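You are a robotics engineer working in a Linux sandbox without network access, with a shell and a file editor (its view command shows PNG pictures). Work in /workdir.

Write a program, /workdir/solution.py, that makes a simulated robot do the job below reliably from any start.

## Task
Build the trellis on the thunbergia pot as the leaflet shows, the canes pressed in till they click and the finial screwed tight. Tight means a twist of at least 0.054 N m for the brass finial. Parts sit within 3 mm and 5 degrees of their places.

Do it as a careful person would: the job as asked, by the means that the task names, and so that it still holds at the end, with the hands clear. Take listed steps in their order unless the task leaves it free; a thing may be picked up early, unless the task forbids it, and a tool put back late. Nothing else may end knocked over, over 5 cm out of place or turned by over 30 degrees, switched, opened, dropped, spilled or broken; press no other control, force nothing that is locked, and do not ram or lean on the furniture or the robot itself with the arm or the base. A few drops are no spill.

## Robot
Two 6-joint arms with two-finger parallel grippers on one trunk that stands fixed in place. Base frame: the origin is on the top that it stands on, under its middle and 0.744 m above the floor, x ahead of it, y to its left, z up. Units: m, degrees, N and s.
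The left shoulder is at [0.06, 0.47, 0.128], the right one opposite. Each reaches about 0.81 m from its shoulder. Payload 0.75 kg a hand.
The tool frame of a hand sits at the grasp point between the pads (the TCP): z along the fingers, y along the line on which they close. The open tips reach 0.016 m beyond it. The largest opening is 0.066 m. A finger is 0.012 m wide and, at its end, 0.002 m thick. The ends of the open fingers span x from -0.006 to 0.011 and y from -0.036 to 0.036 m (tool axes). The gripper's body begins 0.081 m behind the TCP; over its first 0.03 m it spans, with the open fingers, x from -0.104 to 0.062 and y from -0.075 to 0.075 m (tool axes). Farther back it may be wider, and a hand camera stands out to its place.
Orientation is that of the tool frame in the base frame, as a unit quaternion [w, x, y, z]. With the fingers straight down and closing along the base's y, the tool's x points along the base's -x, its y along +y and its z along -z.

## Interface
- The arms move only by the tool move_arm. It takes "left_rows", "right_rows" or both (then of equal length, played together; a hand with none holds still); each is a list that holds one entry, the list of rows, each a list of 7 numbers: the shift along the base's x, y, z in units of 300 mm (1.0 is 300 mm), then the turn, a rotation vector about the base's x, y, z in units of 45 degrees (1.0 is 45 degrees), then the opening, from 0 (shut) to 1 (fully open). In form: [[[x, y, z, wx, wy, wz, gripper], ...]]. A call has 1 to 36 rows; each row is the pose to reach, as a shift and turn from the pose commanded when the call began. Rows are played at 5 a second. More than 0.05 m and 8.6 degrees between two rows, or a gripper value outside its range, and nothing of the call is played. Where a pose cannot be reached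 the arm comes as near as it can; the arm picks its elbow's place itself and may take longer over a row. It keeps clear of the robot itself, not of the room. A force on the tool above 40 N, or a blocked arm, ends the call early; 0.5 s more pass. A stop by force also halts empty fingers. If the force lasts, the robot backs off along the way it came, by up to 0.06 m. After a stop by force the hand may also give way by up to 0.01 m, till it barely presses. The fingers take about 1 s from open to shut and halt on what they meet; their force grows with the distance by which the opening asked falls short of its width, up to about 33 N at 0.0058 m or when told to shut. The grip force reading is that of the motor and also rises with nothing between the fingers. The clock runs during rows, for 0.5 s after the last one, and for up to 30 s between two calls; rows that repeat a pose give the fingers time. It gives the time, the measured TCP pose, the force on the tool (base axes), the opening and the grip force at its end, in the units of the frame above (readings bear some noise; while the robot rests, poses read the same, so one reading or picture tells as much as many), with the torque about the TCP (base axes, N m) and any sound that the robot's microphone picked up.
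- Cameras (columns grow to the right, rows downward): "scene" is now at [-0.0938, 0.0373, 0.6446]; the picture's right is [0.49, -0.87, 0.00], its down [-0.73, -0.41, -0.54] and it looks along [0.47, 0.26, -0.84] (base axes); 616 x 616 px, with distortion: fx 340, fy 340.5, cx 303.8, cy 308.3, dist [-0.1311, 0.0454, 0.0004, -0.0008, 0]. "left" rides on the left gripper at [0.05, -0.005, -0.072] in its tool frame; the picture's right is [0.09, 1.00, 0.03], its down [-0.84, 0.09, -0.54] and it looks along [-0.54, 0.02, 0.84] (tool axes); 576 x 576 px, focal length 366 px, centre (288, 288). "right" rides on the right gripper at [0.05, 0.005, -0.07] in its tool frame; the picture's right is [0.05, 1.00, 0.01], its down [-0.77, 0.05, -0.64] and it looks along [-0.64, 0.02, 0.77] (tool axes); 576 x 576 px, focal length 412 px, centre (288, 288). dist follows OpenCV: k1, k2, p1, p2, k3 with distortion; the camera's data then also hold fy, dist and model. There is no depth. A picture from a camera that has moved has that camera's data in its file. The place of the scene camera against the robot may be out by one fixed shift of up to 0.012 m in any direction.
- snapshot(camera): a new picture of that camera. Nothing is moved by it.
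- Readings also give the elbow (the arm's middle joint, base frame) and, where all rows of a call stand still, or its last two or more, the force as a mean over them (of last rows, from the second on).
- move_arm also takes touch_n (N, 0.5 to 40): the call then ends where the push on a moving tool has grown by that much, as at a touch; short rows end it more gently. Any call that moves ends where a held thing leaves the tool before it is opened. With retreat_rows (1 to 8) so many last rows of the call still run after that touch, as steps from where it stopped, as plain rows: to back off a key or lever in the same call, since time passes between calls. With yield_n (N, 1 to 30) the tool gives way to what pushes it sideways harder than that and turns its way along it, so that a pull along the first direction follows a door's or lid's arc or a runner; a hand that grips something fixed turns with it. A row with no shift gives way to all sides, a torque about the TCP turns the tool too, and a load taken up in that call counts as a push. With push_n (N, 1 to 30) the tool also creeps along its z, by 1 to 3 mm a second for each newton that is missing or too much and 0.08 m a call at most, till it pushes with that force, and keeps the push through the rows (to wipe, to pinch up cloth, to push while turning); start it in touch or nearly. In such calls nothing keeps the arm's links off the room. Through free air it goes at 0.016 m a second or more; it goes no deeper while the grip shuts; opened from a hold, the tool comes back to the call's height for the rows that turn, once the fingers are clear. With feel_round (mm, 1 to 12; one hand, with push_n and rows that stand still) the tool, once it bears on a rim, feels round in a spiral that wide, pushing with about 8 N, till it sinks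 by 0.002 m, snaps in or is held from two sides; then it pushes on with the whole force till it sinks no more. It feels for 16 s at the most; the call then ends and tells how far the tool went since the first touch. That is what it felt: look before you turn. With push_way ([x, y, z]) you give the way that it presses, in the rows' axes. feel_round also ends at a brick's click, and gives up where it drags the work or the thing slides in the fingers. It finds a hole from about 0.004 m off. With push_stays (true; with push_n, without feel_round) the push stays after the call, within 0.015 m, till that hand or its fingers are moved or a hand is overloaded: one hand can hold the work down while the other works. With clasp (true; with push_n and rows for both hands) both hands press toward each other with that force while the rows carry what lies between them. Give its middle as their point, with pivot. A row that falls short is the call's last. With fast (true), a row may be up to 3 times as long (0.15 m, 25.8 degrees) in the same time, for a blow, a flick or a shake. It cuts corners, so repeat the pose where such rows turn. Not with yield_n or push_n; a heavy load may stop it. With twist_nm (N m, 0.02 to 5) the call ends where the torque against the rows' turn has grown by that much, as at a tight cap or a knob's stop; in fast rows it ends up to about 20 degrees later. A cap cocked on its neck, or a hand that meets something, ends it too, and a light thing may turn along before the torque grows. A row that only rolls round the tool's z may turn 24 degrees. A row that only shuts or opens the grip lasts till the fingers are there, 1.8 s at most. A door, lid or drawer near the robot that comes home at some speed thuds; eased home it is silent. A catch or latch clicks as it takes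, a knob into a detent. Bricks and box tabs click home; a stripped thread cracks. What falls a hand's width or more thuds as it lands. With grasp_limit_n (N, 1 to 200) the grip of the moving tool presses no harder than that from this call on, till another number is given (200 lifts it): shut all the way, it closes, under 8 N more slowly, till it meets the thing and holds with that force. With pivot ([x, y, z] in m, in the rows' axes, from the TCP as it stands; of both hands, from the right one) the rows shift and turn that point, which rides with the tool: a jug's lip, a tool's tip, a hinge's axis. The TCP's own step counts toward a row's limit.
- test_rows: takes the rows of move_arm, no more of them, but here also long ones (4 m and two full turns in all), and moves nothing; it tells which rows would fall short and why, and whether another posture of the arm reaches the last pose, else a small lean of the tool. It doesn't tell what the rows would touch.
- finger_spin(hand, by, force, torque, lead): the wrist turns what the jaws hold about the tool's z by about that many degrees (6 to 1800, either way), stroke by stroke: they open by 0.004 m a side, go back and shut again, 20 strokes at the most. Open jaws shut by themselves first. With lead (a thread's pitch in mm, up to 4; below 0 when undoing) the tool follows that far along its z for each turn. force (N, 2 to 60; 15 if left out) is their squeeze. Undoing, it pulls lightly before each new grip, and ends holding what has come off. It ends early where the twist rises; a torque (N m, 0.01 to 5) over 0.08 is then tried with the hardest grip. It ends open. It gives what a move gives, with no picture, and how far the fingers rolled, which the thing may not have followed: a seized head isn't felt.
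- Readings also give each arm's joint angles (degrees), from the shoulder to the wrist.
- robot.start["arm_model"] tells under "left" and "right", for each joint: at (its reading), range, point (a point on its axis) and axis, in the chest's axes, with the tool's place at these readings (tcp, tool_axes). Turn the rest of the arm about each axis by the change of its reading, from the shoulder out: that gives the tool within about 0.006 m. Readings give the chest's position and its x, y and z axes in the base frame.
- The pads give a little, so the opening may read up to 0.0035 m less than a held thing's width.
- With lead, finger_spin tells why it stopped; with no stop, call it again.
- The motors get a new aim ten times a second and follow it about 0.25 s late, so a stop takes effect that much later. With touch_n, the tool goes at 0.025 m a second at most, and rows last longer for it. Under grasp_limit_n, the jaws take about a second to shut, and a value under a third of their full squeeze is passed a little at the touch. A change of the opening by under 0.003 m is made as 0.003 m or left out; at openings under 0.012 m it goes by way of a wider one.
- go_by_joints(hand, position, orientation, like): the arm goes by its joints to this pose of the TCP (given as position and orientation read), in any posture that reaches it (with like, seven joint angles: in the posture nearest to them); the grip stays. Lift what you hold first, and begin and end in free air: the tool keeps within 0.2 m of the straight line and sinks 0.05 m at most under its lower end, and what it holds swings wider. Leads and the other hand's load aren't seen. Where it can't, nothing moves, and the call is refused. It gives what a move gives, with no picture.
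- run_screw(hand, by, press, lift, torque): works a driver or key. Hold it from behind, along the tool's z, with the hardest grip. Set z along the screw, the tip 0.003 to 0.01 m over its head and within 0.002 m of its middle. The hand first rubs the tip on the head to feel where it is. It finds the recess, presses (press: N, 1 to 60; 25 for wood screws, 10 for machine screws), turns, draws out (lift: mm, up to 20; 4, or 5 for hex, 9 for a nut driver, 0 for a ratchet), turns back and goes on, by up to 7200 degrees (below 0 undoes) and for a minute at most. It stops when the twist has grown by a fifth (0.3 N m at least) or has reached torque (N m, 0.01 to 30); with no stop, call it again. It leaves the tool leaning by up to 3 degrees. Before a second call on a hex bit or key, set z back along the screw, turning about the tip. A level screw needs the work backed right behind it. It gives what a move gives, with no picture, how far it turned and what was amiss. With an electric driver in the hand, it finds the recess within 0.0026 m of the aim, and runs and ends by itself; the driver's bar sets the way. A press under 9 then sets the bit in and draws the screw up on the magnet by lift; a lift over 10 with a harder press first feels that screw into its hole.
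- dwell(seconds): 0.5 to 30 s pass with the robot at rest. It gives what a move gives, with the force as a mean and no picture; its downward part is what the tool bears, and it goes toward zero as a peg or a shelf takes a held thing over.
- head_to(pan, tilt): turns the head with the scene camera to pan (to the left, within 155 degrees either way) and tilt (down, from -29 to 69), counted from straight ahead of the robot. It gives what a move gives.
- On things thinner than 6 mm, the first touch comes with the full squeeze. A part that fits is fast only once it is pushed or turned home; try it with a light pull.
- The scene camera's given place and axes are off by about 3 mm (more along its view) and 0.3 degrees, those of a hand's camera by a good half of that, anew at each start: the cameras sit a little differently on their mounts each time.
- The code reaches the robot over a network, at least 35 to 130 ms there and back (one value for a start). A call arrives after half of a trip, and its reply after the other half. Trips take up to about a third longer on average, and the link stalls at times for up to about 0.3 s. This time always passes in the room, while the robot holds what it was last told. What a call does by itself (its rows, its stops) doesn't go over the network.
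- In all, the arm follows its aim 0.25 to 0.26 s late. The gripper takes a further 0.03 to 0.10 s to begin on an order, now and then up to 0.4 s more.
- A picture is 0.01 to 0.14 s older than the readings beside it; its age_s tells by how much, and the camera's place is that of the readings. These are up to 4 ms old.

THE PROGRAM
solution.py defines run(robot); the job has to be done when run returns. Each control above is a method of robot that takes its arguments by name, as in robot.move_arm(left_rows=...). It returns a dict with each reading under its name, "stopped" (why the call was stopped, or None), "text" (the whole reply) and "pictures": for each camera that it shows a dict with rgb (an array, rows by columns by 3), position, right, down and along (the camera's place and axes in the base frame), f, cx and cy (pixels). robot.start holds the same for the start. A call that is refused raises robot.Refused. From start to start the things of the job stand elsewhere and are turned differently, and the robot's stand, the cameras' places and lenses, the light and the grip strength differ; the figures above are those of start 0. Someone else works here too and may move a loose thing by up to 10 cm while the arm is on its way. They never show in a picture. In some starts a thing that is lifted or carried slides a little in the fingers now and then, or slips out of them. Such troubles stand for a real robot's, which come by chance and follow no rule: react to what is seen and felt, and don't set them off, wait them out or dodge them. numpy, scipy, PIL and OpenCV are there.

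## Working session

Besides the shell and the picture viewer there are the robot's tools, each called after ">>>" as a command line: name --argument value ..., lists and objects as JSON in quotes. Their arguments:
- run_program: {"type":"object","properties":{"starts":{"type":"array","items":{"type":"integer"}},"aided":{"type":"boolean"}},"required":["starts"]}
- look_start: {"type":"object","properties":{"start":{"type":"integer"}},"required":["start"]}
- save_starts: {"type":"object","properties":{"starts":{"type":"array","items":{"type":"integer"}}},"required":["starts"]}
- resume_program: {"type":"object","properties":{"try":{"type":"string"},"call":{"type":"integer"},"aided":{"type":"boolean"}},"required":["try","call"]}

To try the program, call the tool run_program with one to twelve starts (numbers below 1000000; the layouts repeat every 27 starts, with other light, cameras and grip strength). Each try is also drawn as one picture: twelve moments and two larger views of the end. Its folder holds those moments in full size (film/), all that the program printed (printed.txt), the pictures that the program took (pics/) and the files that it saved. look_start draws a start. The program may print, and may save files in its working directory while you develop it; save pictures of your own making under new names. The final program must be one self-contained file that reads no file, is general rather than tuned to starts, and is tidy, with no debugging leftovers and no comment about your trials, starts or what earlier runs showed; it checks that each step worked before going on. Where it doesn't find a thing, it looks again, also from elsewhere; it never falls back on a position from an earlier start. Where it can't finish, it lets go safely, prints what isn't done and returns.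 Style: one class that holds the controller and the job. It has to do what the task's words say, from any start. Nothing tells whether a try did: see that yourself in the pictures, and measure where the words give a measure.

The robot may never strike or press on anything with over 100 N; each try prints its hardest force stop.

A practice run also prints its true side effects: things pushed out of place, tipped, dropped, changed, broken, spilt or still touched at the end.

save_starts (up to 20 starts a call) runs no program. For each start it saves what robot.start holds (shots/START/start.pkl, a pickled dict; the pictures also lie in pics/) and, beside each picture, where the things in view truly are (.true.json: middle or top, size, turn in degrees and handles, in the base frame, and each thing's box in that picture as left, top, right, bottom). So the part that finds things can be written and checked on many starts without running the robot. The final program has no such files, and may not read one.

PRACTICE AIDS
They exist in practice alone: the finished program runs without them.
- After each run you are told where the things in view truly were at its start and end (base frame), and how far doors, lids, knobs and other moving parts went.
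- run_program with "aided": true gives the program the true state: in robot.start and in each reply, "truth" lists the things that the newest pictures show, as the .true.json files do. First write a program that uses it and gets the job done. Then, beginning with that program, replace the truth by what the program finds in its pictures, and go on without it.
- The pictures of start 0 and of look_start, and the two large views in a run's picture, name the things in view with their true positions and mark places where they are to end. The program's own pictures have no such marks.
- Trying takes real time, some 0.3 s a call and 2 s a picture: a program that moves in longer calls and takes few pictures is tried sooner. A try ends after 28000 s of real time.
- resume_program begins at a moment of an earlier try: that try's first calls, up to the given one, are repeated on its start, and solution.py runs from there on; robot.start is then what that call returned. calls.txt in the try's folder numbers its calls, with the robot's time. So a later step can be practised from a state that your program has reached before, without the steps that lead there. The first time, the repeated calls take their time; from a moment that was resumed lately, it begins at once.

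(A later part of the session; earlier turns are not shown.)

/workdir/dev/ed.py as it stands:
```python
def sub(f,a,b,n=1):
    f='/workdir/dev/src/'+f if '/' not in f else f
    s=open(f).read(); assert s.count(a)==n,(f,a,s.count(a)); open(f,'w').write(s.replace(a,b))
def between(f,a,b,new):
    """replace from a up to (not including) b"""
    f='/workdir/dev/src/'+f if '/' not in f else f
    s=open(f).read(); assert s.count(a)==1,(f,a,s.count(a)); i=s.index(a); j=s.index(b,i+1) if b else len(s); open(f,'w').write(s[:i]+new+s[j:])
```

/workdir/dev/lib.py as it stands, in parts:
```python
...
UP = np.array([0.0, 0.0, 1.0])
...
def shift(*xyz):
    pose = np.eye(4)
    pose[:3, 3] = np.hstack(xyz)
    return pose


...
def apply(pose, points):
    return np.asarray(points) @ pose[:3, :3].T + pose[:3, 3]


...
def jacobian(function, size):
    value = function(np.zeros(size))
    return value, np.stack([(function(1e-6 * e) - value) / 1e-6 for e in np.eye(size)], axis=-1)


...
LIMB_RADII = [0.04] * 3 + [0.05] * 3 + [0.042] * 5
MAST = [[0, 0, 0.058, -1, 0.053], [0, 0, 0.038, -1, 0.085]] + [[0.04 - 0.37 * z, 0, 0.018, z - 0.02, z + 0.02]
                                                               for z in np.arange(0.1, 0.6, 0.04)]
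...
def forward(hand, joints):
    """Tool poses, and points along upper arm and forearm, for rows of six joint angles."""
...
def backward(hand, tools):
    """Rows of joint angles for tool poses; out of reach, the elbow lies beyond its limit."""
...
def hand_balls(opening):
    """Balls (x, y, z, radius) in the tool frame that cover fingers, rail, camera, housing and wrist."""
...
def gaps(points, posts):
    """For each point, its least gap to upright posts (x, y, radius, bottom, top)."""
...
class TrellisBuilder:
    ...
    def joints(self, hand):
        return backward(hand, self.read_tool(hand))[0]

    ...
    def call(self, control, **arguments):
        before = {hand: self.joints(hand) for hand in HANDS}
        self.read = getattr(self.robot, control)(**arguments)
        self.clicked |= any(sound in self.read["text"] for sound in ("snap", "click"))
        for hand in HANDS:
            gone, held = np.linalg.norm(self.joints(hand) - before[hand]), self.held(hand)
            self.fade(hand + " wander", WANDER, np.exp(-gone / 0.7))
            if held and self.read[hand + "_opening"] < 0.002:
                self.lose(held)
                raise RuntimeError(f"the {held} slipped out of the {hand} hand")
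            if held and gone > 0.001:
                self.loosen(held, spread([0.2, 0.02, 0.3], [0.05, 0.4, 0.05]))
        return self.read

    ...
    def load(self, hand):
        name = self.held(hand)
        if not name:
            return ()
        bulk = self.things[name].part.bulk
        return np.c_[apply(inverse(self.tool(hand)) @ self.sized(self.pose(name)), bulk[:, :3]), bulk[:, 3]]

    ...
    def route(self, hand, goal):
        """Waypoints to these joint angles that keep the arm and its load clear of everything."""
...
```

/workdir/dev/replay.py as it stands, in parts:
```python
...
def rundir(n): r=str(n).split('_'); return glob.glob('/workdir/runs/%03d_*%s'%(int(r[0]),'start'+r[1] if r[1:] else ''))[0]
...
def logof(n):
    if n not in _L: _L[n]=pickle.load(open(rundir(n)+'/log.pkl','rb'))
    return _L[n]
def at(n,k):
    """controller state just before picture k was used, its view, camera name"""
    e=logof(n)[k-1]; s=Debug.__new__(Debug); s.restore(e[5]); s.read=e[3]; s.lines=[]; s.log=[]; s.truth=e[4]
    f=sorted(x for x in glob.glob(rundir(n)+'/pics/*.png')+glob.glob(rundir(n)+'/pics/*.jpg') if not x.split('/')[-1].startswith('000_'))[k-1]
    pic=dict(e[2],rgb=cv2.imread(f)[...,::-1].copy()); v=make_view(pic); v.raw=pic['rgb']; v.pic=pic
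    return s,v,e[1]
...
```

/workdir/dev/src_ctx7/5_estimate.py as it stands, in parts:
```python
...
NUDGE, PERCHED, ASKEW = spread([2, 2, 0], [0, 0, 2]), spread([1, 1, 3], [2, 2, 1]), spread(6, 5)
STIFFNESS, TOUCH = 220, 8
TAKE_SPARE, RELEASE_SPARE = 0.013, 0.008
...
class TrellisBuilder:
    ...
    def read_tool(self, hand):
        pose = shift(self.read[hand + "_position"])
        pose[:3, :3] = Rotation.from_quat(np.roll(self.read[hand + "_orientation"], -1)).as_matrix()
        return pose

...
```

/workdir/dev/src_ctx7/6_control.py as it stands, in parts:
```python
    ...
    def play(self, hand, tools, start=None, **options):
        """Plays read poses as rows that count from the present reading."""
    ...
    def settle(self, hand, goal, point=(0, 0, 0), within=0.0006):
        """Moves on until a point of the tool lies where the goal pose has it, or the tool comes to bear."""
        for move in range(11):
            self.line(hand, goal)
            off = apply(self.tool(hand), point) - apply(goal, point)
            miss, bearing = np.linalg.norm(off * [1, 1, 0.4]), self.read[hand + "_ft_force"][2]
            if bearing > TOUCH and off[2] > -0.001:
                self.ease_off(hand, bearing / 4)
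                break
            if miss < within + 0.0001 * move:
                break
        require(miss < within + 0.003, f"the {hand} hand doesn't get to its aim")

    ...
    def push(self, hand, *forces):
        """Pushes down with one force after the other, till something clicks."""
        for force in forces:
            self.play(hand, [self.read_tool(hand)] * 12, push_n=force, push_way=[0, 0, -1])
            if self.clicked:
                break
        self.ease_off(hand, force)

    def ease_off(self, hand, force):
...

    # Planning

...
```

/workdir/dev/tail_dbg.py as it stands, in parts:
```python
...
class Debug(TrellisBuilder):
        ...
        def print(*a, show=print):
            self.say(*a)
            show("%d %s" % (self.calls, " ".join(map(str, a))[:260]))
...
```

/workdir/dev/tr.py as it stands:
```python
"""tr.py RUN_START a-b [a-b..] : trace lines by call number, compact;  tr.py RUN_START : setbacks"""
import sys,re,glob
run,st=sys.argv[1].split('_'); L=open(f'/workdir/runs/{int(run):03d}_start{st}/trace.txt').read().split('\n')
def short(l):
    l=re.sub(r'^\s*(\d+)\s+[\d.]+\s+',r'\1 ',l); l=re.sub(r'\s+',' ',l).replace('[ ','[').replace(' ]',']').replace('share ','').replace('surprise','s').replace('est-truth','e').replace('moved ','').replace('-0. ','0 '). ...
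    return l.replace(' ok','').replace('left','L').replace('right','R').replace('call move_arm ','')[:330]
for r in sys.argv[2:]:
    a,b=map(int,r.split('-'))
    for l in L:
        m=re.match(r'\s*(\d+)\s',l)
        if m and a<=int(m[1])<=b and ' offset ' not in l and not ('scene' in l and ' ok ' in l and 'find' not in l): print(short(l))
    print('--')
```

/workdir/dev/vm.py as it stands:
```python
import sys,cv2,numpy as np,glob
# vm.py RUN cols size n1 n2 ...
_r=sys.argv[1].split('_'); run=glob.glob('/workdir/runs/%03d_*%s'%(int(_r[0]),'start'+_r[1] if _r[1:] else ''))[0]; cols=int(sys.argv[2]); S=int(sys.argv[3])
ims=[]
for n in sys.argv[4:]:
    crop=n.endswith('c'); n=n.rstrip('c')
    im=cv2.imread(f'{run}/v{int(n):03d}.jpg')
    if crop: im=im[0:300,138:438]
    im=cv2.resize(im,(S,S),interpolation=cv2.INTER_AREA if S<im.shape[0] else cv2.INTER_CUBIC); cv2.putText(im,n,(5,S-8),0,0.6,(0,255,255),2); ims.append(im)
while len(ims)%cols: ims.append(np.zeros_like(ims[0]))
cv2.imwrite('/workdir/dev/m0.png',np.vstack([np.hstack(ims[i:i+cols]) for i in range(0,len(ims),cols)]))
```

View /workdir/dev/m0.png

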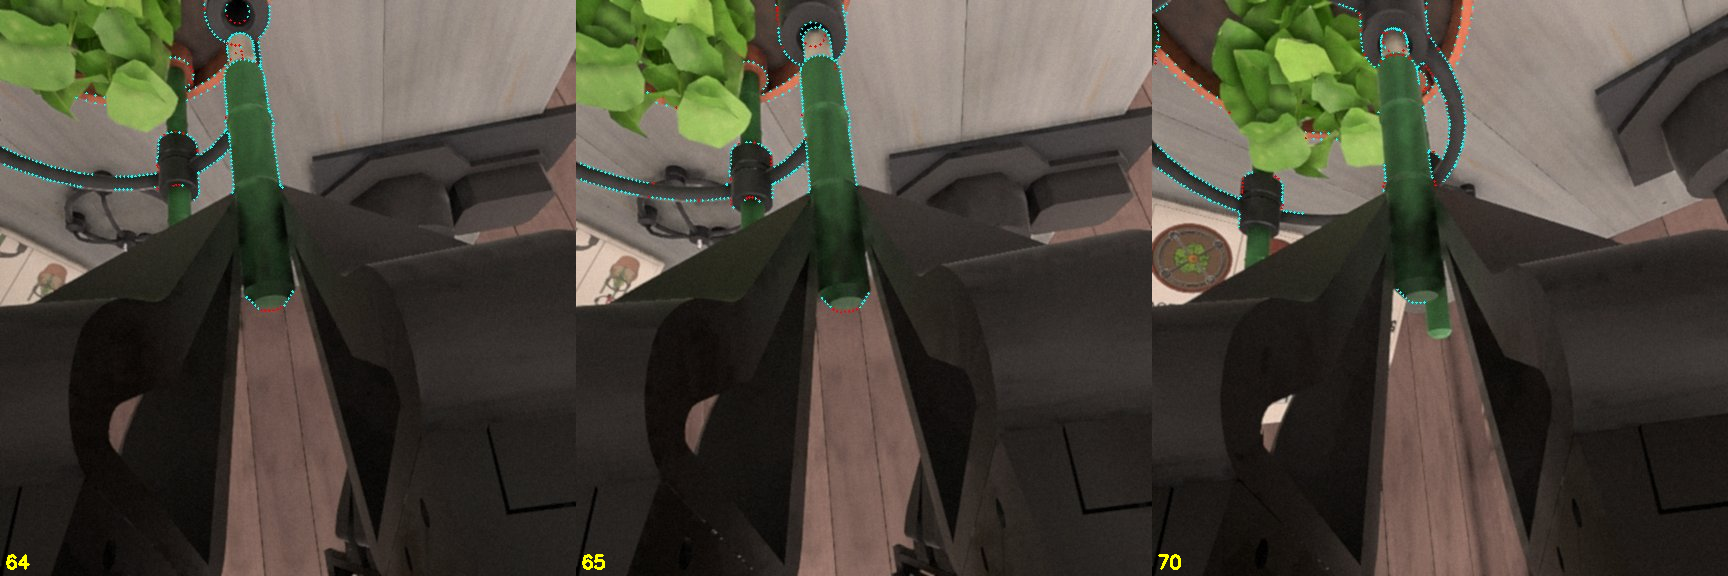

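```bash
cd /workdir/runs; sed -n 296,304p 031_start41/calls.txt | cut -c1-400; grep -n STIFFNESS ../dev/src_run029/*.py; python3 - <<'EOF'
import pickle,numpy as np
L=pickle.load(open('031_start41/log.pkl','rb'))
for k in (63,64,68,69):
    r=L[k][3]; print(k+1,{a:b for a,b in r.items() if a.startswith('right')})
EOF
```

```text
296 579.4 s move_arm
297 580.7 s move_arm
298 582.1 s move_arm
299 584.0 s move_arm
300 587.0 s move_arm
301 587.9 s move_arm
302 588.0 s snapshot
303 592.5 s move_arm
304 598.0 s move_arm
../dev/src_run029/5_estimate.py:13:STIFFNESS = 1200
../dev/src_run029/6_control.py:82:        self.play(hand, [shift(force / STIFFNESS * UP) @ self.read_tool(hand)] * 2)
64 {'right_position': [0.1994, 0.1018, 0.2592], 'right_orientation': [0.192, -0.649, 0.708, 0.203], 'right_ft_force': [2.9, 8.0, 2.4], 'right_mean force': [2.54, 8.32, 2.7], 'right_torque': [-0.11, 0.02, 0.01], 'right_opening': 0.0101, 'right_gripper_force': 31.9, 'right_joint angles': [73.5, 27.4, 0.0, 50.8, 8.8, 70.6, -12.2], 'right_elbow': [0.1143, -0.287, 0.3669], "right joints allow a turn about the tool's z of": [180.0, -160.0]}
65 {'right_position': [0.1974, 0.0989, 0.2467], 'right_orientation': [0.211, -0.647, 0.702, 0.21], 'right_ft_force': [-1.6, -6.4, -3.0], 'right_torque': [0.07, -0.02, -0.05], 'right_opening': 0.0101, 'right_gripper_force': 32.2, 'right_joint angles': [73.8, 24.0, 0.0, 59.6, 8.8, 62.9, -13.3], 'right_elbow': [0.1092, -0.3011, 0.3778], "right joints allow a turn about the tool's z of": [180.0, -160.0]}
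69 {'right_position': [0.1983, 0.1017, 0.2608], 'right_orientation': [0.231, -0.45, 0.849, 0.155], 'right_ft_force': [1.5, 7.0, 1.0], 'right_mean force': [0.85, 6.34, 1.63], 'right_torque': [-0.16, 0.0, -0.04], 'right_opening': 0.0101, 'right_gripper_force': 32.2, 'right_joint angles': [79.6, 27.9, 0.0, 49.8, -9.9, 71.7, 24.2], 'right_elbow': [0.095, -0.28, 0.365], "right joints allow a turn about the tool's z of": [150.0, -200.0]}
70 {'right_position': [0.1984, 0.0966, 0.2454], 'right_orientation': [0.241, -0.442, 0.849, 0.162], 'right_ft_force': [-1.4, -5.8, -3.8], 'right_torque': [0.21, -0.03, 0.0], 'right_opening': 0.0101, 'right_gripper_force': 31.9, 'right_joint angles': [79.7, 24.6, 0.0, 58.7, -11.0, 64.8, 26.5], 'right_elbow': [0.0919, -0.294, 0.376], "right joints allow a turn about the tool's z of": [150.0, -200.0]}
```

```bash
cd /workdir/dev; cat > t52.py <<'EOF'
import pickle,glob,numpy as np
from lib import *
np.set_printoptions(suppress=True,precision=3,linewidth=200)
rows=[]
for d in glob.glob('/workdir/runs/031_*'):
    for e in pickle.load(open(d+'/log.pkl','rb')):
        h=e[1]
        if h=='scene': continue
        r=e[3]; s=pickle.loads(e[5]); way=s['way'][h]
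        if not way.all() or h+'_mean force' not in r: continue
        pose=shift(r[h+'_position']); pose[:3,:3]=Rotation.from_quat(np.roll(r[h+'_orientation'],-1)).as_matrix()
        q=backward(h,pose)[0]
        def f(c):
            t=forward(h,q+c)[0][0]; return np.r_[t[:3,3],Rotation.from_matrix(t[:3,:3]@pose[:3,:3].T).as_rotvec()]
        J=jacobian(f,6)[1]
        rows.append(np.r_[-J.T@np.r_[r[h+'_mean force'],r[h+'_torque']],way,s['slack'][h],int(d.split('start')[1]),h=='left'])
R=np.array(rows); print(len(R))
for j in range(6):
    for w in (-1,1):
        x=R[R[:,6+j]==w,j]; print(j,w,len(x),np.percentile(x,[5,25,50,75,95]))
for st in np.unique(R[:,18]):
    m=(R[:,18]==st)&(R[:,19]==1); print(st,np.median(R[m,:6]*R[m,6:12],axis=0),np.degrees(R[m][-1,12:18]))
EOF
python3 t52.py
```

```text
1018
0 -1 461 [-0.252 -0.109 -0.056 -0.     0.157]
0 1 557 [-0.252 -0.052  0.04   0.108  0.312]
1 -1 417 [-1.34  -0.863 -0.164  0.016  0.339]
1 1 601 [-0.881 -0.313  0.353  0.603  0.846]
2 -1 432 [-1.948 -1.529 -0.868 -0.592 -0.102]
2 1 586 [0.272 0.559 0.713 1.043 1.508]
3 -1 532 [-0.14  -0.052 -0.008  0.035  0.13 ]
3 1 486 [-0.151 -0.051  0.002  0.042  0.148]
4 -1 610 [-1.404 -0.082  0.055  0.384  1.131]
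4 1 408 [-1.236 -0.373  0.044  0.22   0.849]
5 -1 456 [-0.047 -0.02  -0.003  0.011  0.033]
5 1 562 [-0.029 -0.009  0.006  0.019  0.043]
11.0 [ 0.063  0.443  0.777 -0.007 -0.082  0.004] [0.131 0.655 0.23  0.051 0.05  0.131]
28.0 [ 0.043  0.375  0.655  0.    -0.037  0.001] [0.1   0.677 0.324 0.115 0.103 0.336]
29.0 [ 0.04   0.202  0.562  0.013 -0.034  0.005] [0.103 0.454 0.28  0.07  0.098 0.163]
30.0 [ 0.077  0.387  0.749  0.02  -0.15   0.007] [0.115 0.718 0.318 0.077 0.129 0.216]
34.0 [0.055 0.092 0.805 0.005 0.158 0.012] [0.124 1.152 0.347 0.07  0.099 0.178]
40.0 [ 0.061  0.33   0.794 -0.012 -0.067  0.004] [0.17  0.574 0.315 0.081 0.121 0.234]
41.0 [ 0.043  0.254  1.016 -0.02   0.01   0.002] [0.165 0.844 0.42  0.088 0.258 0.133]
42.0 [ 0.066  0.495  1.019  0.015 -0.09   0.006] [0.171 1.078 0.36  0.078 0.098 0.078]
43.0 [ 0.029  0.488  0.841  0.004 -0.061  0.008] [0.089 0.922 0.375 0.176 0.068 0.168]
44.0 [ 0.031  0.382  0.711  0.008 -0.116  0.006] [0.146 0.727 0.268 0.089 0.127 0.327]
45.0 [ 0.045  0.34   0.546 -0.013  0.004  0.004] [0.12  0.648 0.183 0.138 0.063 0.335]
46.0 [ 0.041  0.445  0.759 -0.005 -0.019 -0.001] [0.114 0.954 0.359 0.095 0.059 0.072]
```

```bash
cd /workdir; cat > solution.py <<'EOF'
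import numpy as np
def run(robot):
    h='right' if robot.start['right_opening']<0.03 else 'left'
    p0=np.array(robot.start[h+'_position'])
    def show(t,r): print(t,((np.array(r[h+'_position'])-p0)*1e3).round(1),r.get(h+'_mean force',r[h+'_ft_force']))
    def mv(rows,**k): return robot.move_arm(**{h+'_rows':[rows]},**k)
    show('start',robot.start)
    show('push',mv([[0]*7]*12,push_n=10,push_way=[0,0,-1]))
    show('dwell',robot.dwell(seconds=1))
    show('still',mv([[0]*7]*3))
    for i in range(9): show('up%d'%(2*i+2),mv([[0,0,2/300,0,0,0,0]]*3))
EOF
```

```text
(no output)
```

>>> resume_program --try "031_start41" --call 299 --aided true

```text
start 41: the program ran to its end; ended at 600 s after 12 calls; force stops 0; side effects: tr cane6 is still touched; picture: runs/032_start41/film.png
truly, at the start (base frame, m): thunbergia pot middle [0.272, 0.108, 0.083], turned -124.0 degrees; trellis hoop middle [0.176, 0.322, 0.008], turned -151.0 degrees; trellis crown middle [0.411, 0.397, 0.024], turned 129.0 degrees; trellis cane middle [0.214, -0.176, 0.041], turned 85.0 degrees; trellis cane middle [0.27, -0.16, 0.041], turned -37.0 degrees; trellis cane middle [0.327, -0.145, 0.041], turned -102.0 degrees; trellis cane middle [0.383, -0.13, 0.041], turned 162.0 degrees; trellis cane middle [0.23, -0.232, 0.041], turned 72.0 degrees; trellis cane middle [0.286, -0.216, 0.041], turned 93.0 degrees; trellis cane middle [0.342, -0.201, 0.041], turned -40.0 degrees; trellis cane middle [0.398, -0.186, 0.041], turned 56.0 degrees; brass finial middle [0.121, -0.038, 0.004], turned 159.0 degrees; cane block middle [0.306, -0.181, 0.003], turned -75.0 degrees
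truly, at the end (base frame, m): thunbergia pot middle [0.269, 0.107, 0.083], turned -122.0 degrees; trellis hoop middle [0.268, 0.107, 0.151], turned 148.0 degrees; trellis crown middle [0.411, 0.397, 0.024], turned 129.0 degrees; trellis cane middle [0.254, 0.171, 0.105], turned -47.0 degrees; trellis cane middle [0.332, 0.121, 0.194], turned -158.0 degrees; trellis cane middle [0.254, 0.171, 0.194], turned 117.0 degrees; trellis cane middle [0.231, -0.23, 0.041], turned 72.0 degrees; trellis cane middle [0.204, 0.092, 0.208], turned 31.0 degrees; trellis cane middle [0.205, 0.093, 0.105], turned -25.0 degrees; brass finial middle [0.121, -0.038, 0.004], turned 159.0 degrees; cane block middle [0.308, -0.18, 0.003], turned -75.0 degrees
start [0. 0. 0.] [1.88, 4.8, 6.31]
push [ -0.8  -0.8 -12.6] [1.54, 3.92, 7.47]
dwell [ -0.8  -0.7 -12.6] [1.61, 3.66, 10.54]
still [ -0.8  -0.7 -12.6] [1.86, 3.37, 10.66]
up2 [ -0.8  -0.8 -12.6] [0.13, -0.34, 7.44]
up4 [ -1.1  -1.5 -12.6] [-0.44, -1.67, 2.82]
up6 [ -1.2  -1.7 -12.6] [0.03, -1.57, 3.1]
up8 [ -1.7  -3.3 -11.9] [-0.56, -3.43, -2.7]
up10 [ -1.6  -3.7 -11.2] [-0.44, -3.65, -3.03]
up12 [-1.8 -3.7 -6.7] [-1.7, -5.65, -2.63]
up14 [-2.  -3.5 -4.3] [-1.84, -5.62, -2.69]
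up16 [-2.  -3.6 -1.7] [-1.71, -6.02, -2.86]
up18 [-2.2 -3.8  0.2] [-1.73, -5.77, -2.44]
```

```bash
cd /workdir/dev; cat > e7.py <<'EOF'
from ed import *
between('6_control.py','        self.ease_off(hand, force)\n','    # Planning','''        self.ease_off(hand)

    def ease_off(self, hand):
        """Takes the command back till the soft arm hardly bears on anything."""
        self.way[hand] = np.zeros(6)
        for _ in range(8):
            if self.bearing(hand) > TOUCH / 2:
                self.play(hand, [shift(self.bearing(hand) / STIFFNESS * UP) @ self.read_tool(hand)] * 2)

    def bearing(self, hand):
        return self.read[hand + "_ft_force"][2]

''')
sub('6_control.py','''            miss, bearing = np.linalg.norm(off * [1, 1, 0.4]), self.read[hand + "_ft_force"][2]
            if bearing > TOUCH and off[2] > -0.001:
                self.ease_off(hand, bearing / 4)
''','''            miss = np.linalg.norm(off * [1, 1, 0.4])
            if self.bearing(hand) > TOUCH and off[2] > -0.001:
                self.ease_off(hand)
''')
sub('5_estimate.py','STIFFNESS, TOUCH = 220, 8','STIFFNESS, TOUCH = 1800, 8')
EOF
python3 e7.py; ./build.sh tail_dbg.py
python3 tr.py 31_42 262-276;  python3 tr.py 31_41 203-212; grep STROKE ../runs/031_start44/trace.txt | sed 's/  */ /g' | cut -c1-150 | tail -8; python3 mv.py 31_44
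```

```text
264 settle [-1.2 0 0.3] [0.1 -1.5 -0.7] [1.5 -0.4 -2.3] [-0.7 0.9 -1.7] [-0.2 0.1 0.5]
265 opening 0.0 -> 10.0 33.4
266 settle [0.3 -0.4 -2]
267 v062 L cane 7 0.93 n 101 s 2 [0.8 -0.3 0.7 -0.8 -0.5 -0.4] | e [3.9 -0.3 0.9] lean 0.2/1
267 travel L [118 111 263] tilt 20 q [87 -10 96 -12 79 35]
270 {} | L hand out of reach, approached as far as the arm can: row 5 (row 5: the arm can't take that pose from this posture; short by 0.027 m and 1.0 degrees) F [-0.7, 1.4, -0.6]
270 Setback with the second cane in the hoop: the L arm fell short of its aim
270 RECOVER
270 settle
271 {} | L hand out of reach, approached as far as the arm can: row 14 (row 14: the arm can't take that pose from this posture; short by 0.008 m and 1.0 degrees) F [0.4, 1.3, -8.0]
271 Setback with the second cane in the hoop: the L arm fell short of its aim
271 RECOVER
272 settle [4.1 6.3 -13.2]
273 {} | L hand out of reach, approached as far as the arm can: row 5 (row 5: the arm can't take that pose from this posture; short by 0.023 m and 5.0 degrees) F [0.3, -0.1, 6.3]
273 Setback with the second cane in the hoop: the L arm fell short of its aim
273 RECOVER
274 settle [-0.5 -0.8 -9.3]
--
203 settle [-0.2 -1.8 0.6] [0.9 -1.3 0.9] [-1.2 2.6 -9] [1.2 -0.1 1.5] [-1.2 1.2 -0.7] [0.4 -1.2 7] [-0.4 -0.1 -1.5]
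204 opening 0.0 -> 10.1 31.9
205 settle [1.4 0.9 -0.9]
206 v043 L cane 5 0.90/0.89 n 135 s 1 [0.4 -0.5 -0.9 -0.7 -0.4 0] | e [-3.6 -0.9 -3.3] lean 0.5/0
206 travel L [333 120 261] tilt 39 q [65 2 89 -34 73 70]
208 v044 L cane 5 0.88/0.88 n 128 s 0 [0.1 -0.1 0.1 -0.1 -0.1 0.1] | e [0.2 -0.4 -2.8] lean 0.9/1
208 v044 L pot FAIL 0.00/0.00/0.00 n 0 s 0 [0 0 0 0 0 -0] | e [-1 0.2 -1.9] lean 0.3/0
208 v044 L hoop FAIL 0.00/0.00/0.00 n 0 s 0 [0 0 0 0 0 0] | e [-0.8 -0.7 -3.5] lean 0.3/0
208 Setback with the first cane in the hoop: the hoop doesn't show where it was
208 RECOVER
209 settle [0.1 1 -3.1]
212 STEP the first cane in the hoop
--
 604 1001.9 STROKE most 10 of 20 : 0 3 3 3 3 2 -1 -1 0 5 4 4 0 3 3 2 2 5 6 3 strayed [-0.1 -0.3 -0.1]
 637 1051.3 STROKE most 10 of 20 : -1 2 6 4 3 3 2 4 3 2 5 1 3 3 0 3 3 3 3 7 strayed [-1.1 -0.4 -0. ]
 670 1100.9 STROKE most 10 of 20 : -2 3 1 3 -1 3 -3 0 2 4 2 2 3 2 3 1 6 1 3 2 strayed [-0.7 -0.5 -0.4]
 696 1142.8 STROKE most 10 of 20 : 2 3 1 1 0 3 2 3 2 -1 3 0 4 3 -2 1 5 1 4 1 strayed [-0.2 0.1 0. ]
 734 1197.5 STROKE most 10 of 20 : 3 2 5 2 1 4 2 4 0 6 2 2 -1 5 -2 2 1 4 6 11 strayed [ 0.5 -0.1 -0.4]
 753 1230.1 STROKE most inf of 7 : 3 -1 -1 -1 0 -4 -1 strayed [ 1.2 0.5 -1.5]
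 766 1248.5 STROKE most 6 of 18 : 13 strayed [-0.2 -0.5 -0.1]
 778 1262.7 STROKE most 6 of 18 : 16 strayed [-0.3 0.2 0.2]
thunbergia pot calls 86-98 v23 [-1  2  0 -1  0]
thunbergia pot calls 171-176 v43 [-2  1  0  0  0]
```

```bash
cd /workdir/dev; python3 tr.py 31_41 212-226; python3 vm.py 31_41 4 400 44 47 48 49; cat > t53.py <<'EOF'
from replay import *
mv=pickle.load(open(rundir('31_42')+'/moves.pkl','rb'))
for k in (62,63,64):
    s,v,c=at('31_42',k); print(k,c,s.calls,np.degrees(s.joints('left')).round(),s.read['left_position'])
s,v,c=at('31_42',62)
goal=np.radians([87,-10,96,-12,79,35])
w=s.route('left',goal); print(np.degrees(w).round())
path=np.vstack([between('left',a,b) for a,b in zip([s.joints('left'),*w],w)])
tools,limbs=forward('left',path)
hb=hand_balls(0.01)
for i,(t,l) in enumerate(zip(tools,limbs)):
    g=gaps(l,np.array(MAST))-LIMB_RADII; gh=gaps(apply(t,hb[:,:3]),np.array(MAST))-hb[:,3]
    print(i,(t[:3,3]*1e3).round(),np.degrees(path[i]).round(),'limb %d %.0f hand %d %.0f'%(g.argmin(),g.min()*1e3,gh.argmin(),gh.min()*1e3)) if i%4==0 else 0
EOF
python3 t53.py; sed -n 267,277p ../runs/031_start42/calls.txt
```

```text
212 STEP the first cane in the hoop
213 v046 L cane 5 0.90 n 132 s 2 [-0.1 0.1 0.6 0 0 0] | e [3.3 1.9 -1.8] lean 35.3/35
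213 travel L [332 120 260] tilt 39 q [38 -1 92 36 67 -62]
216 v047 L cane 5 0.89/0.91 n 136 s 1 [0.2 -0.1 -0.4 -0.1 -0.1 -0] | e [-0.5 -1.8 -3.6] lean 0.2/1
216 v047 L pot FAIL 0.00/0.00/0.23 n 6 s 11 [0 0 0 0 0 -0] | e [-1.5 0 -1.8] lean 0.3/0
216 v047 L hoop 0.83/0.83/0.84 n 200 s 0 [0.4 0 0.1 0.1 0.1 -0.3] | e [-1 -0.7 -3.3] lean 0.4/0
217 settle [0.6 -0.6 -1.6]
218 v048 L cane 5 0.90/0.91 n 134 s 0 [-0.2 0.2 -0.1 0.1 0.1 -0] | e [-0.7 -1.8 -3.1] lean 0.5/1
218 v048 L pot FAIL 0.00/0.00/0.45 n 11 s 9 [0 0 0 0 0 -0] | e [-1.2 0.1 -1.8] lean 0.3/0
218 v048 L hoop 0.81/0.83/0.82 n 194 s 1 [-0.3 0.2 -0.1 0 -0.1 0] | e [-1.2 -0.7 -3.3] lean 0.4/0
221 settle [-1 1.8 0.8] [1 0.5 -0.5] [-0.3 0.5 -1]
223 {'push_n': 10} | F [1.2, -0.7, 12.8]
225 v049 L pot 0.74/0.74/0.79 n 14 s 2 [1.8 0.1 -0.7 0.1 -0.2 0.4] | e [-1.3 0.1 -1.7] lean 0.3/0
225 v049 L hoop 0.77/0.78/0.80 n 201 s 7 [-1.4 0 0.7 0.2 0.1 0.2] | e [-1.8 -0.9 -2.8] lean 0.5/0
225 v049 L cane 5 0.89/0.91 n 113 s 4 [-1.5 1.7 0.2 1.2 1 -0] | e [-1 -1.6 -3.2] lean 0.6/2
226 opening 19.4 -> 19.2 0.1
--
62 left 267 [90. 43. 46.  1. 73. -6.] [0.0547, -0.1398, 0.1177]
63 scene 278 [ 29. -41. 105.   0. 112.  -1.] [0.1764, 0.4046, 0.3234]
64 left 279 [ 29. -41. 105.   0. 112.  -1.] [0.1764, 0.4046, 0.3234]
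[[ 88.   8.  81.   8.  80.  18.]
 [ 83. -17. 103.  -1.  59.  -3.]
 [ 90. -26.  73.  -7.  83.  22.]
 [ 60.   9.  41.  -6.  94.  44.]
 [ 87. -10.  96. -12.  79.  35.]]
0 [  54. -123.  136.] [90. 39. 51.  2. 74. -3.] limb 9 67 hand 22 49
4 [ 51. -40. 198.] [89. 21. 68.  5. 78.  9.] limb 10 97 hand 22 19
8 [ 61.  41. 244.] [87.  3. 85.  6. 76. 13.] limb 10 146 hand 16 61
12 [110.  90. 293.] [ 83. -17. 103.  -1.  59.  -3.] limb 10 228 hand 16 142
16 [ 94. 117. 404.] [ 87. -22.  88.  -4.  71.   9.] limb 10 271 hand 16 180
20 [ 83. 179. 501.] [ 90. -26.  73.  -7.  83.  22.] limb 10 343 hand 1 241
24 [154. 124. 492.] [ 78. -12.  60.  -7.  88.  31.] limb 10 315 hand 22 236
28 [248.  91. 465.] [66.  2. 47. -6. 92. 40.] limb 9 330 hand 22 289
32 [264.  75. 414.] [66.  5. 52. -7. 91. 42.] limb 9 317 hand 22 285
36 [189.  79. 343.] [76. -2. 74. -9. 85. 39.] limb 10 246 hand 22 189
40 [119. 115. 266.] [ 87. -10.  96. -12.  79.  35.] limb 10 188 hand 22 124
267 491.8 s snapshot
268 500.9 s move_arm
269 506.5 s move_arm
270 508.4 s move_arm
271 512.9 s move_arm
272 514.5 s move_arm
273 516.5 s move_arm
274 518.2 s move_arm
275 523.8 s move_arm
276 529.2 s move_arm
277 532.2 s move_arm
```

View /workdir/dev/m0.png

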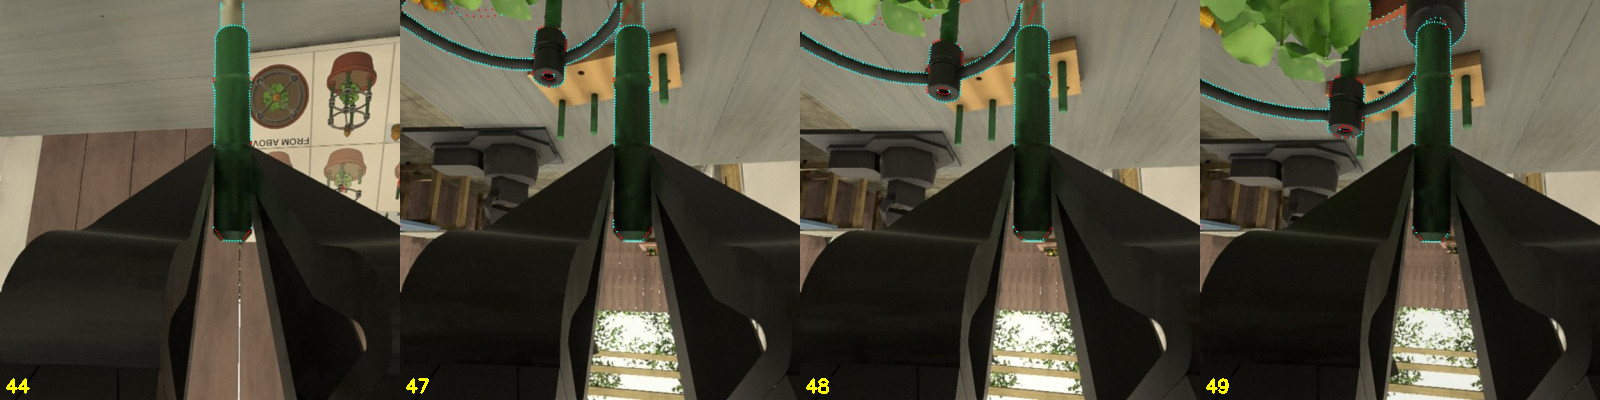

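```bash
cd /workdir/dev; cat > t53.py <<'EOF'
from replay import *
mv=pickle.load(open(rundir('31_42')+'/moves.pkl','rb'))
i=[i for i,m in enumerate(mv) if abs(np.degrees(m[5])-[90,43,46,1,73,-6]).max()<1][-1]
for m in mv[i:i+5]:
    print(m[0],np.degrees(m[1]).round(),(forward(m[0],m[1])[0][0,:3,3]*1e3).round(),'->',np.degrees(m[4][-1]).round(),np.degrees(m[5]).round())
print(logof('31_42')[0][2]['position'])
import collections
c=collections.Counter()
for d in glob.glob('/workdir/runs/031_*'):
    for m in pickle.load(open(d+'/moves.pkl','rb')):
        if len(m[4]) in (3,5) and abs(m[1]-m[4][-1]).max()>.3:
            z=forward(m[0],np.vstack([m[1],m[4]]))[0][:,2,3]; c[(len(m[4]),int((z.max()-max(z[0],z[-1]))*20)*5)]+=1
print(sorted(c.items()))
EOF
python3 t53.py; grep -h "out of reach" ../runs/0*/trace.txt | sed 's/  */ /g' | cut -c1-220 | head -20
```

```text
left [90. 44. 54.  1. 64. -6.] [  54. -140.   75.] -> [90. 43. 47.  1. 72. -6.] [90. 43. 46.  1. 73. -6.]
left [-53. -28.  48.  61. 102.  11.] [250. 436. 632.] -> [-53. -21.  33.  63. 105.  18.] [-53. -20.  34.  63. 106.  18.]
left [110. -28.  48. -94. 106.  50.] [246. 420. 654.] -> [110. -21.  34. -96. 106.  42.] [112. -21.  34. -97. 106.  43.]
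left [112. -21.  34. -97. 106.  43.] [245. 418. 674.] -> [ 30. -40. 105.   0. 112.   0.] [ 29. -41. 105.   0. 112.  -1.]
left [ 29. -41. 105.   0. 112.  -1.] [176. 405. 323.] -> [ 75. -10.  97.  11.  79. -39.] [ 75. -10.  97.  11.  79. -39.]
[-0.09  0.02  0.64]
[((3, 0), 311), ((3, 5), 47), ((3, 10), 28), ((3, 15), 46), ((3, 20), 23), ((3, 25), 33), ((3, 30), 2), ((3, 35), 1), ((3, 45), 2), ((5, 15), 2), ((5, 20), 4), ((5, 25), 1), ((5, 30), 10), ((5, 40), 2), ((5, 45), 1), ((5, 50), 1)]
left hand out of reach, approached as far as the arm can: row 1 (row 1: the arm would meet the robot's body; short by 0.01 m and 0.0 degrees)
 313 530.4 {'stopped': None, 'time': 530.4, 'left_position': [0.0776, 0.3191, 0.0588], 'left_orientation': [0.012, -0.394, 0.919, 0.004], 'left_ft_force': [-0.3, -1.9, 1.5], 'left_torque': [0.11, -0.05, 0.0], 'left_openi
 23 50.2 call move_arm {} | right hand out of reach, approached as far as the arm can: row 1 (row 1: the arm is stretched; short by 0.008 m and 1.0 degrees) F [0.1, -0.9, 0.6] op 0.0104
 190 347.7 call move_arm {} | left hand out of reach, approached as far as the arm can: row 8 (row 8: joint 5 at its end (1 is at the shoulder); short by 0.009 m and 3.0 degrees) F [0.8, 0.1, -0.5] op 0.0209
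 350 600.2 call move_arm {} | left hand out of reach, approached as far as the arm can: row 4 (row 4: the arm would meet the robot's body; short by 0.006 m and 0.0 degrees) F [0.4, 3.5, 1.1] op 0.0368
 365 643.3 call move_arm {} | left hand out of reach, approached as far as the arm can: row 4 (row 4: the arm would meet the robot's body; short by 0.009 m and 0.0 degrees) F [1.1, 3.0, 0.0] op 0.0368
 176 306.0 call move_arm {} | left hand out of reach, approached as far as the arm can: row 6 (row 6: joint 5 at its end (1 is at the shoulder); short by 0.008 m and 3.0 degrees) F [-1.9, 0.1, -4.8] op 0.0198
 377 682.3 call move_arm {} | left hand out of reach, approached as far as the arm can: row 7 (row 7: joint 5 at its end (1 is at the shoulder); short by 0.006 m and 2.0 degrees) F [-0.7, 1.3, -3.5] op 0.0295
 867 2034.4 call move_arm {} | left hand out of reach, approached as far as the arm can: row 7 (row 7: the arm can't take that pose from this posture; short by 0.012 m and 1.0 degrees) F [0.1, -0.2, 0.3]
2999 6097.6 call move_arm {'twist_nm': 0.0756} | left hand out of reach, approached as far as the arm can: row 26 (row 26: joint 6 at its end (1 is at the shoulder); short by 0.004 m and 1.0 degrees) F [-0.5, 2.8, -3.2] 
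 270 508.4 call move_arm {} | left hand out of reach, approached as far as the arm can: row 5 (row 5: the arm can't take that pose from this posture; short by 0.027 m and 1.0 degrees) F [-0.7, 1.4, -0.6]
 271 512.9 call move_arm {} | left hand out of reach, approached as far as the arm can: row 14 (row 14: the arm can't take that pose from this posture; short by 0.008 m and 1.0 degrees) F [0.4, 1.3, -8.0]
 273 516.5 call move_arm {} | left hand out of reach, approached as far as the arm can: row 5 (row 5: the arm can't take that pose from this posture; short by 0.023 m and 5.0 degrees) F [0.3, -0.1, 6.3]
```

```bash
cd /workdir/runs; for d in 02[4-9]_* 031_*; do echo "$d: $(grep -h -E "slipped|turned in the|show in the" $d/trace.txt | sed 's/  */ /g; s/Setback with//; s/: the/:/; s/out of the//' | cut -c1-90 | head -3 | tr '\n' ';')"; done | grep -v ': $'; ls | tr '\n' ' '
```

```text
024_start0:  85 152.5  the third cane in the pot: cane 4 doesn't show in the left hand;
025_start12:  387 697.8  the finial on the crown: finial doesn't show in the right hand; 395 716.7  the finial on the crown: finial doesn't show in the right hand; 404 736.4  the finial on the crown: finial doesn't show in the right hand;
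025_start20:  405 729.1  the finial on the crown: finial doesn't show in the left hand; 411 744.0  the finial on the crown: finial doesn't show in the left hand;
025_start24:  238 412.1  the second cane in the hoop: cane 7 slipped  left hand;
025_start5:  293 535.2  the third cane in the hoop: cane 4 slipped  left hand; 471 842.6  the finial on the crown: finial doesn't show in the right hand;
026_start12:  389 721.1  the crown on the canes: crown doesn't show in the left hand;
028_start3:  21 51.8  the first cane in the pot: cane 4 slipped  left hand; 368 656.8  the finial on the crown: finial slipped  right hand;
028_start7:  401 771.5  the finial on the crown: finial slipped  right hand;
029_start9:  376 728.8  the finial on the crown: finial slipped  right hand;
031_start40:  367 638.8  the finial on the crown: finial slipped  left hand;
002_start1 004_start12 005_start23 006_start5 007_start0 008_start0 009_start0 010_start0 011_start0 012_start0 013_start0 014_start0 015_start0 016_start0 017_start0 018_start0 019_start0 020_start0 021_start0 023_start20 024_start0 025_start12 025_start20 025_start24 025_start5 026_start12 026_start13 026_start24 027_start13 028_start1 028_start2 028_start3 028_start6 028_start7 028_start8 029_start0 029_start10 029_start12 029_start4 029_start5 029_start6 029_start8 029_start9 030_start1 030_start11 030_start14 030_start17 030_start22 030_start5 031_start11 031_start28 031_start29 031_start30 031_start34 031_start40 031_start41 031_start42 031_start43 031_start44 031_start45 031_start46 032_start41 
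```

```bash
cd /workdir/dev; python3 tr.py 31_40 344-385; python3 tr.py 29_9 366-377; python3 tr.py 28_7 394-401;  python3 tr.py 28_3 361-368
```

```text
344 v077 L find finial table merit 0.78 n 51 [-46 81 7] | e [1.4 -0.2 -3.3] lean 90.0/90
344 travel L [-79 95 63] tilt 20 q [119 15 105 -20 64 -72]
348 v078 L finial FAIL 0.00/0.00/0.00 n 0 s 0 [0 0 0 0 0 -0] | e [-63.6 -2.2 -3.3] lean 90.0/90
348 Setback with the finial on the crown: the finial doesn't show where it was
348 RECOVER
349 opening 43.7 -> 43.8 0.0
350 settle [0.2 0.3 -4.1]
353 v079 scene finial FAIL 0.00/0.00/0.00 n 0 s 0 [0 0 0 0 0 -0] | e [-63.5 -2.2 -3.2] lean 90.0/90
353 v079 scene find finial crown no merit 0.00 n 0 [223 259 274] 
353 v079 scene find finial table merit 0.90 n 26 [25 93 7] | e [5 2.3 -3.4] lean 90.0/90
353 STEP the finial on the crown
353 travel L [37 130 110] tilt 15 q [86 -6 121 16 56 -51]
357 v080 L find finial table merit 0.90 n 61 [22 91 7] | e [2.5 -0.7 -3.4] lean 90.0/90
357 travel L [33 100 65] tilt 19 q [84 4 120 25 49 71]
360 v081 L finial 0.94 n 93 s 0 [-0.2 -0.6 -0.6 0 -0.1 -0] | e [3.2 -0.1 -3.3] lean 90.0/90
361 settle [0 1.5 0.7]
363 v082 L finial 0.93 n 122 s 1 [-0.4 0.1 0.3 0.1 0 -0] | e [3 -0.1 -3.2] lean 89.9/90
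365 settle [0.6 -0.8 2.3]
366 opening 0.0 -> 21.3 31.3
367 {} STOPPED stopped in row 6 (L hand): the held thing L the tool; the commanded pose is now the measured one | F [0.3, 1.1, -2.8]
367 settle
367 Setback with the finial on the crown: the finial slipped out of the L hand
367 RECOVER
368 opening 8.0 -> 8.0 0.0
369 settle [0.5 1.5 -3.8]
372 v083 scene find finial crown no merit 0.00 n 0 [223 259 274] 
372 v083 scene find finial table merit 0.90 n 27 [34 93 7] | e [4.6 2.5 -3.3] lean 90.0/90
372 STEP the finial on the crown
372 travel L [53 119 111] tilt 15 q [82 -2 116 19 62 -70]
375 v084 L find finial table merit 0.86 n 61 [30 92 7] | e [2.6 0.1 -3.3] lean 90.0/90
375 travel L [54 91 54] tilt 40 q [71 19 109 44 73 -123]
377 v085 L finial 0.91 n 88 s 4 [-1.2 -0.1 2.4 1.6 -0.1 0] | e [0.7 0.7 -2.9] lean 90.0/90
378 settle [1.1 0 -0.2]
380 v086 L finial 0.97 n 126 s 5 [-1.3 -0.1 -1.7 -0.1 -0.1 0] | e [2.2 0.7 -2.4] lean 89.9/90
384 settle [0.9 -0.9 0.2] [0.8 -2.3 0.5] [0.6 -1.7 0.3]
385 opening 0.0 -> 21.5 31.7
--
366 v077 R find finial table merit 0.78 n 47 [93 -111 5] | e [0.3 0.2 -0.4] lean 90.0/90
366 travel R [61 -112 59] tilt 20 q [99 11 112 -19 64 -65]
370 v078 R finial 0.89/0.86/0.92 n 78 s 2 [1 0.2 1.3 -0.8 0.1 0] | e [-0.7 -0.2 -0.8] lean 90.1/90
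371 settle [1.6 -0.1 0.5]
373 v079 R finial 0.97 n 115 s 2 [0.5 -0.2 0.3 0.2 -0.1 0] | e [-0.8 -0.3 -0.9] lean 90.0/90
374 settle [0.4 0.6 -0.4]
375 opening 0.0 -> 22.0 27.7
376 {} STOPPED stopped in row 6 (R hand): the held thing L the tool; the commanded pose is now the measured one | F [-0.2, 0.0, 0.2]
376 settle
376 Setback with the finial on the crown: the finial slipped out of the R hand
376 RECOVER
377 opening 8.0 -> 8.1 0.1
--
395 v084 R finial 0.96 n 127 s 4 [1.9 -0.2 0.2 -0.6 -0.2 -0] | e [0.3 -0.1 0.4] lean 89.9/90
396 settle [1.5 0 0.8]
398 v085 R finial 0.96 n 168 s 1 [0.5 0 0 0.1 -0.1 -0] | e [0.3 0 0.4] lean 89.9/90
399 settle [-0.6 0.5 -0.2]
400 opening 0.0 -> 21.0 24.9
401 {} STOPPED stopped in row 6 (R hand): the held thing L the tool; the commanded pose is now the measured one | F [-0.6, -0.7, -0.4]
401 settle
401 Setback with the finial on the crown: the finial slipped out of the R hand
401 RECOVER
--
361 settle [-0.7 -2 -0.3] [0 0.2 -0.2]
363 v087 R finial 0.90 n 154 s 4 [-0.6 0.5 0.5 0.3 -0.5 0.2] | e [3 -1 0.7] lean 89.9/90
364 settle [-0.4 -0.5 -0.5]
365 opening 0.0 -> 22.0 24.7
366 settle [-0.2 0.1 -1.9]
367 v088 R finial 0.88/0.88 n 102 s 1 [0 0.7 -0.6 -0.3 1.5 0.1] | e [2.4 -0.1 0.4] lean 91.5/90
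367 travel R [346 153 320] tilt 74 q [75 35 49 -56 41 -122]
368 {} STOPPED stopped in row 17 (R hand): the held thing L the tool; the commanded pose is now the measured one | heard: thud F [0.0, -0.3, -1.9]
368 Setback with the finial on the crown: the finial slipped out of the R hand
368 RECOVER
--
```

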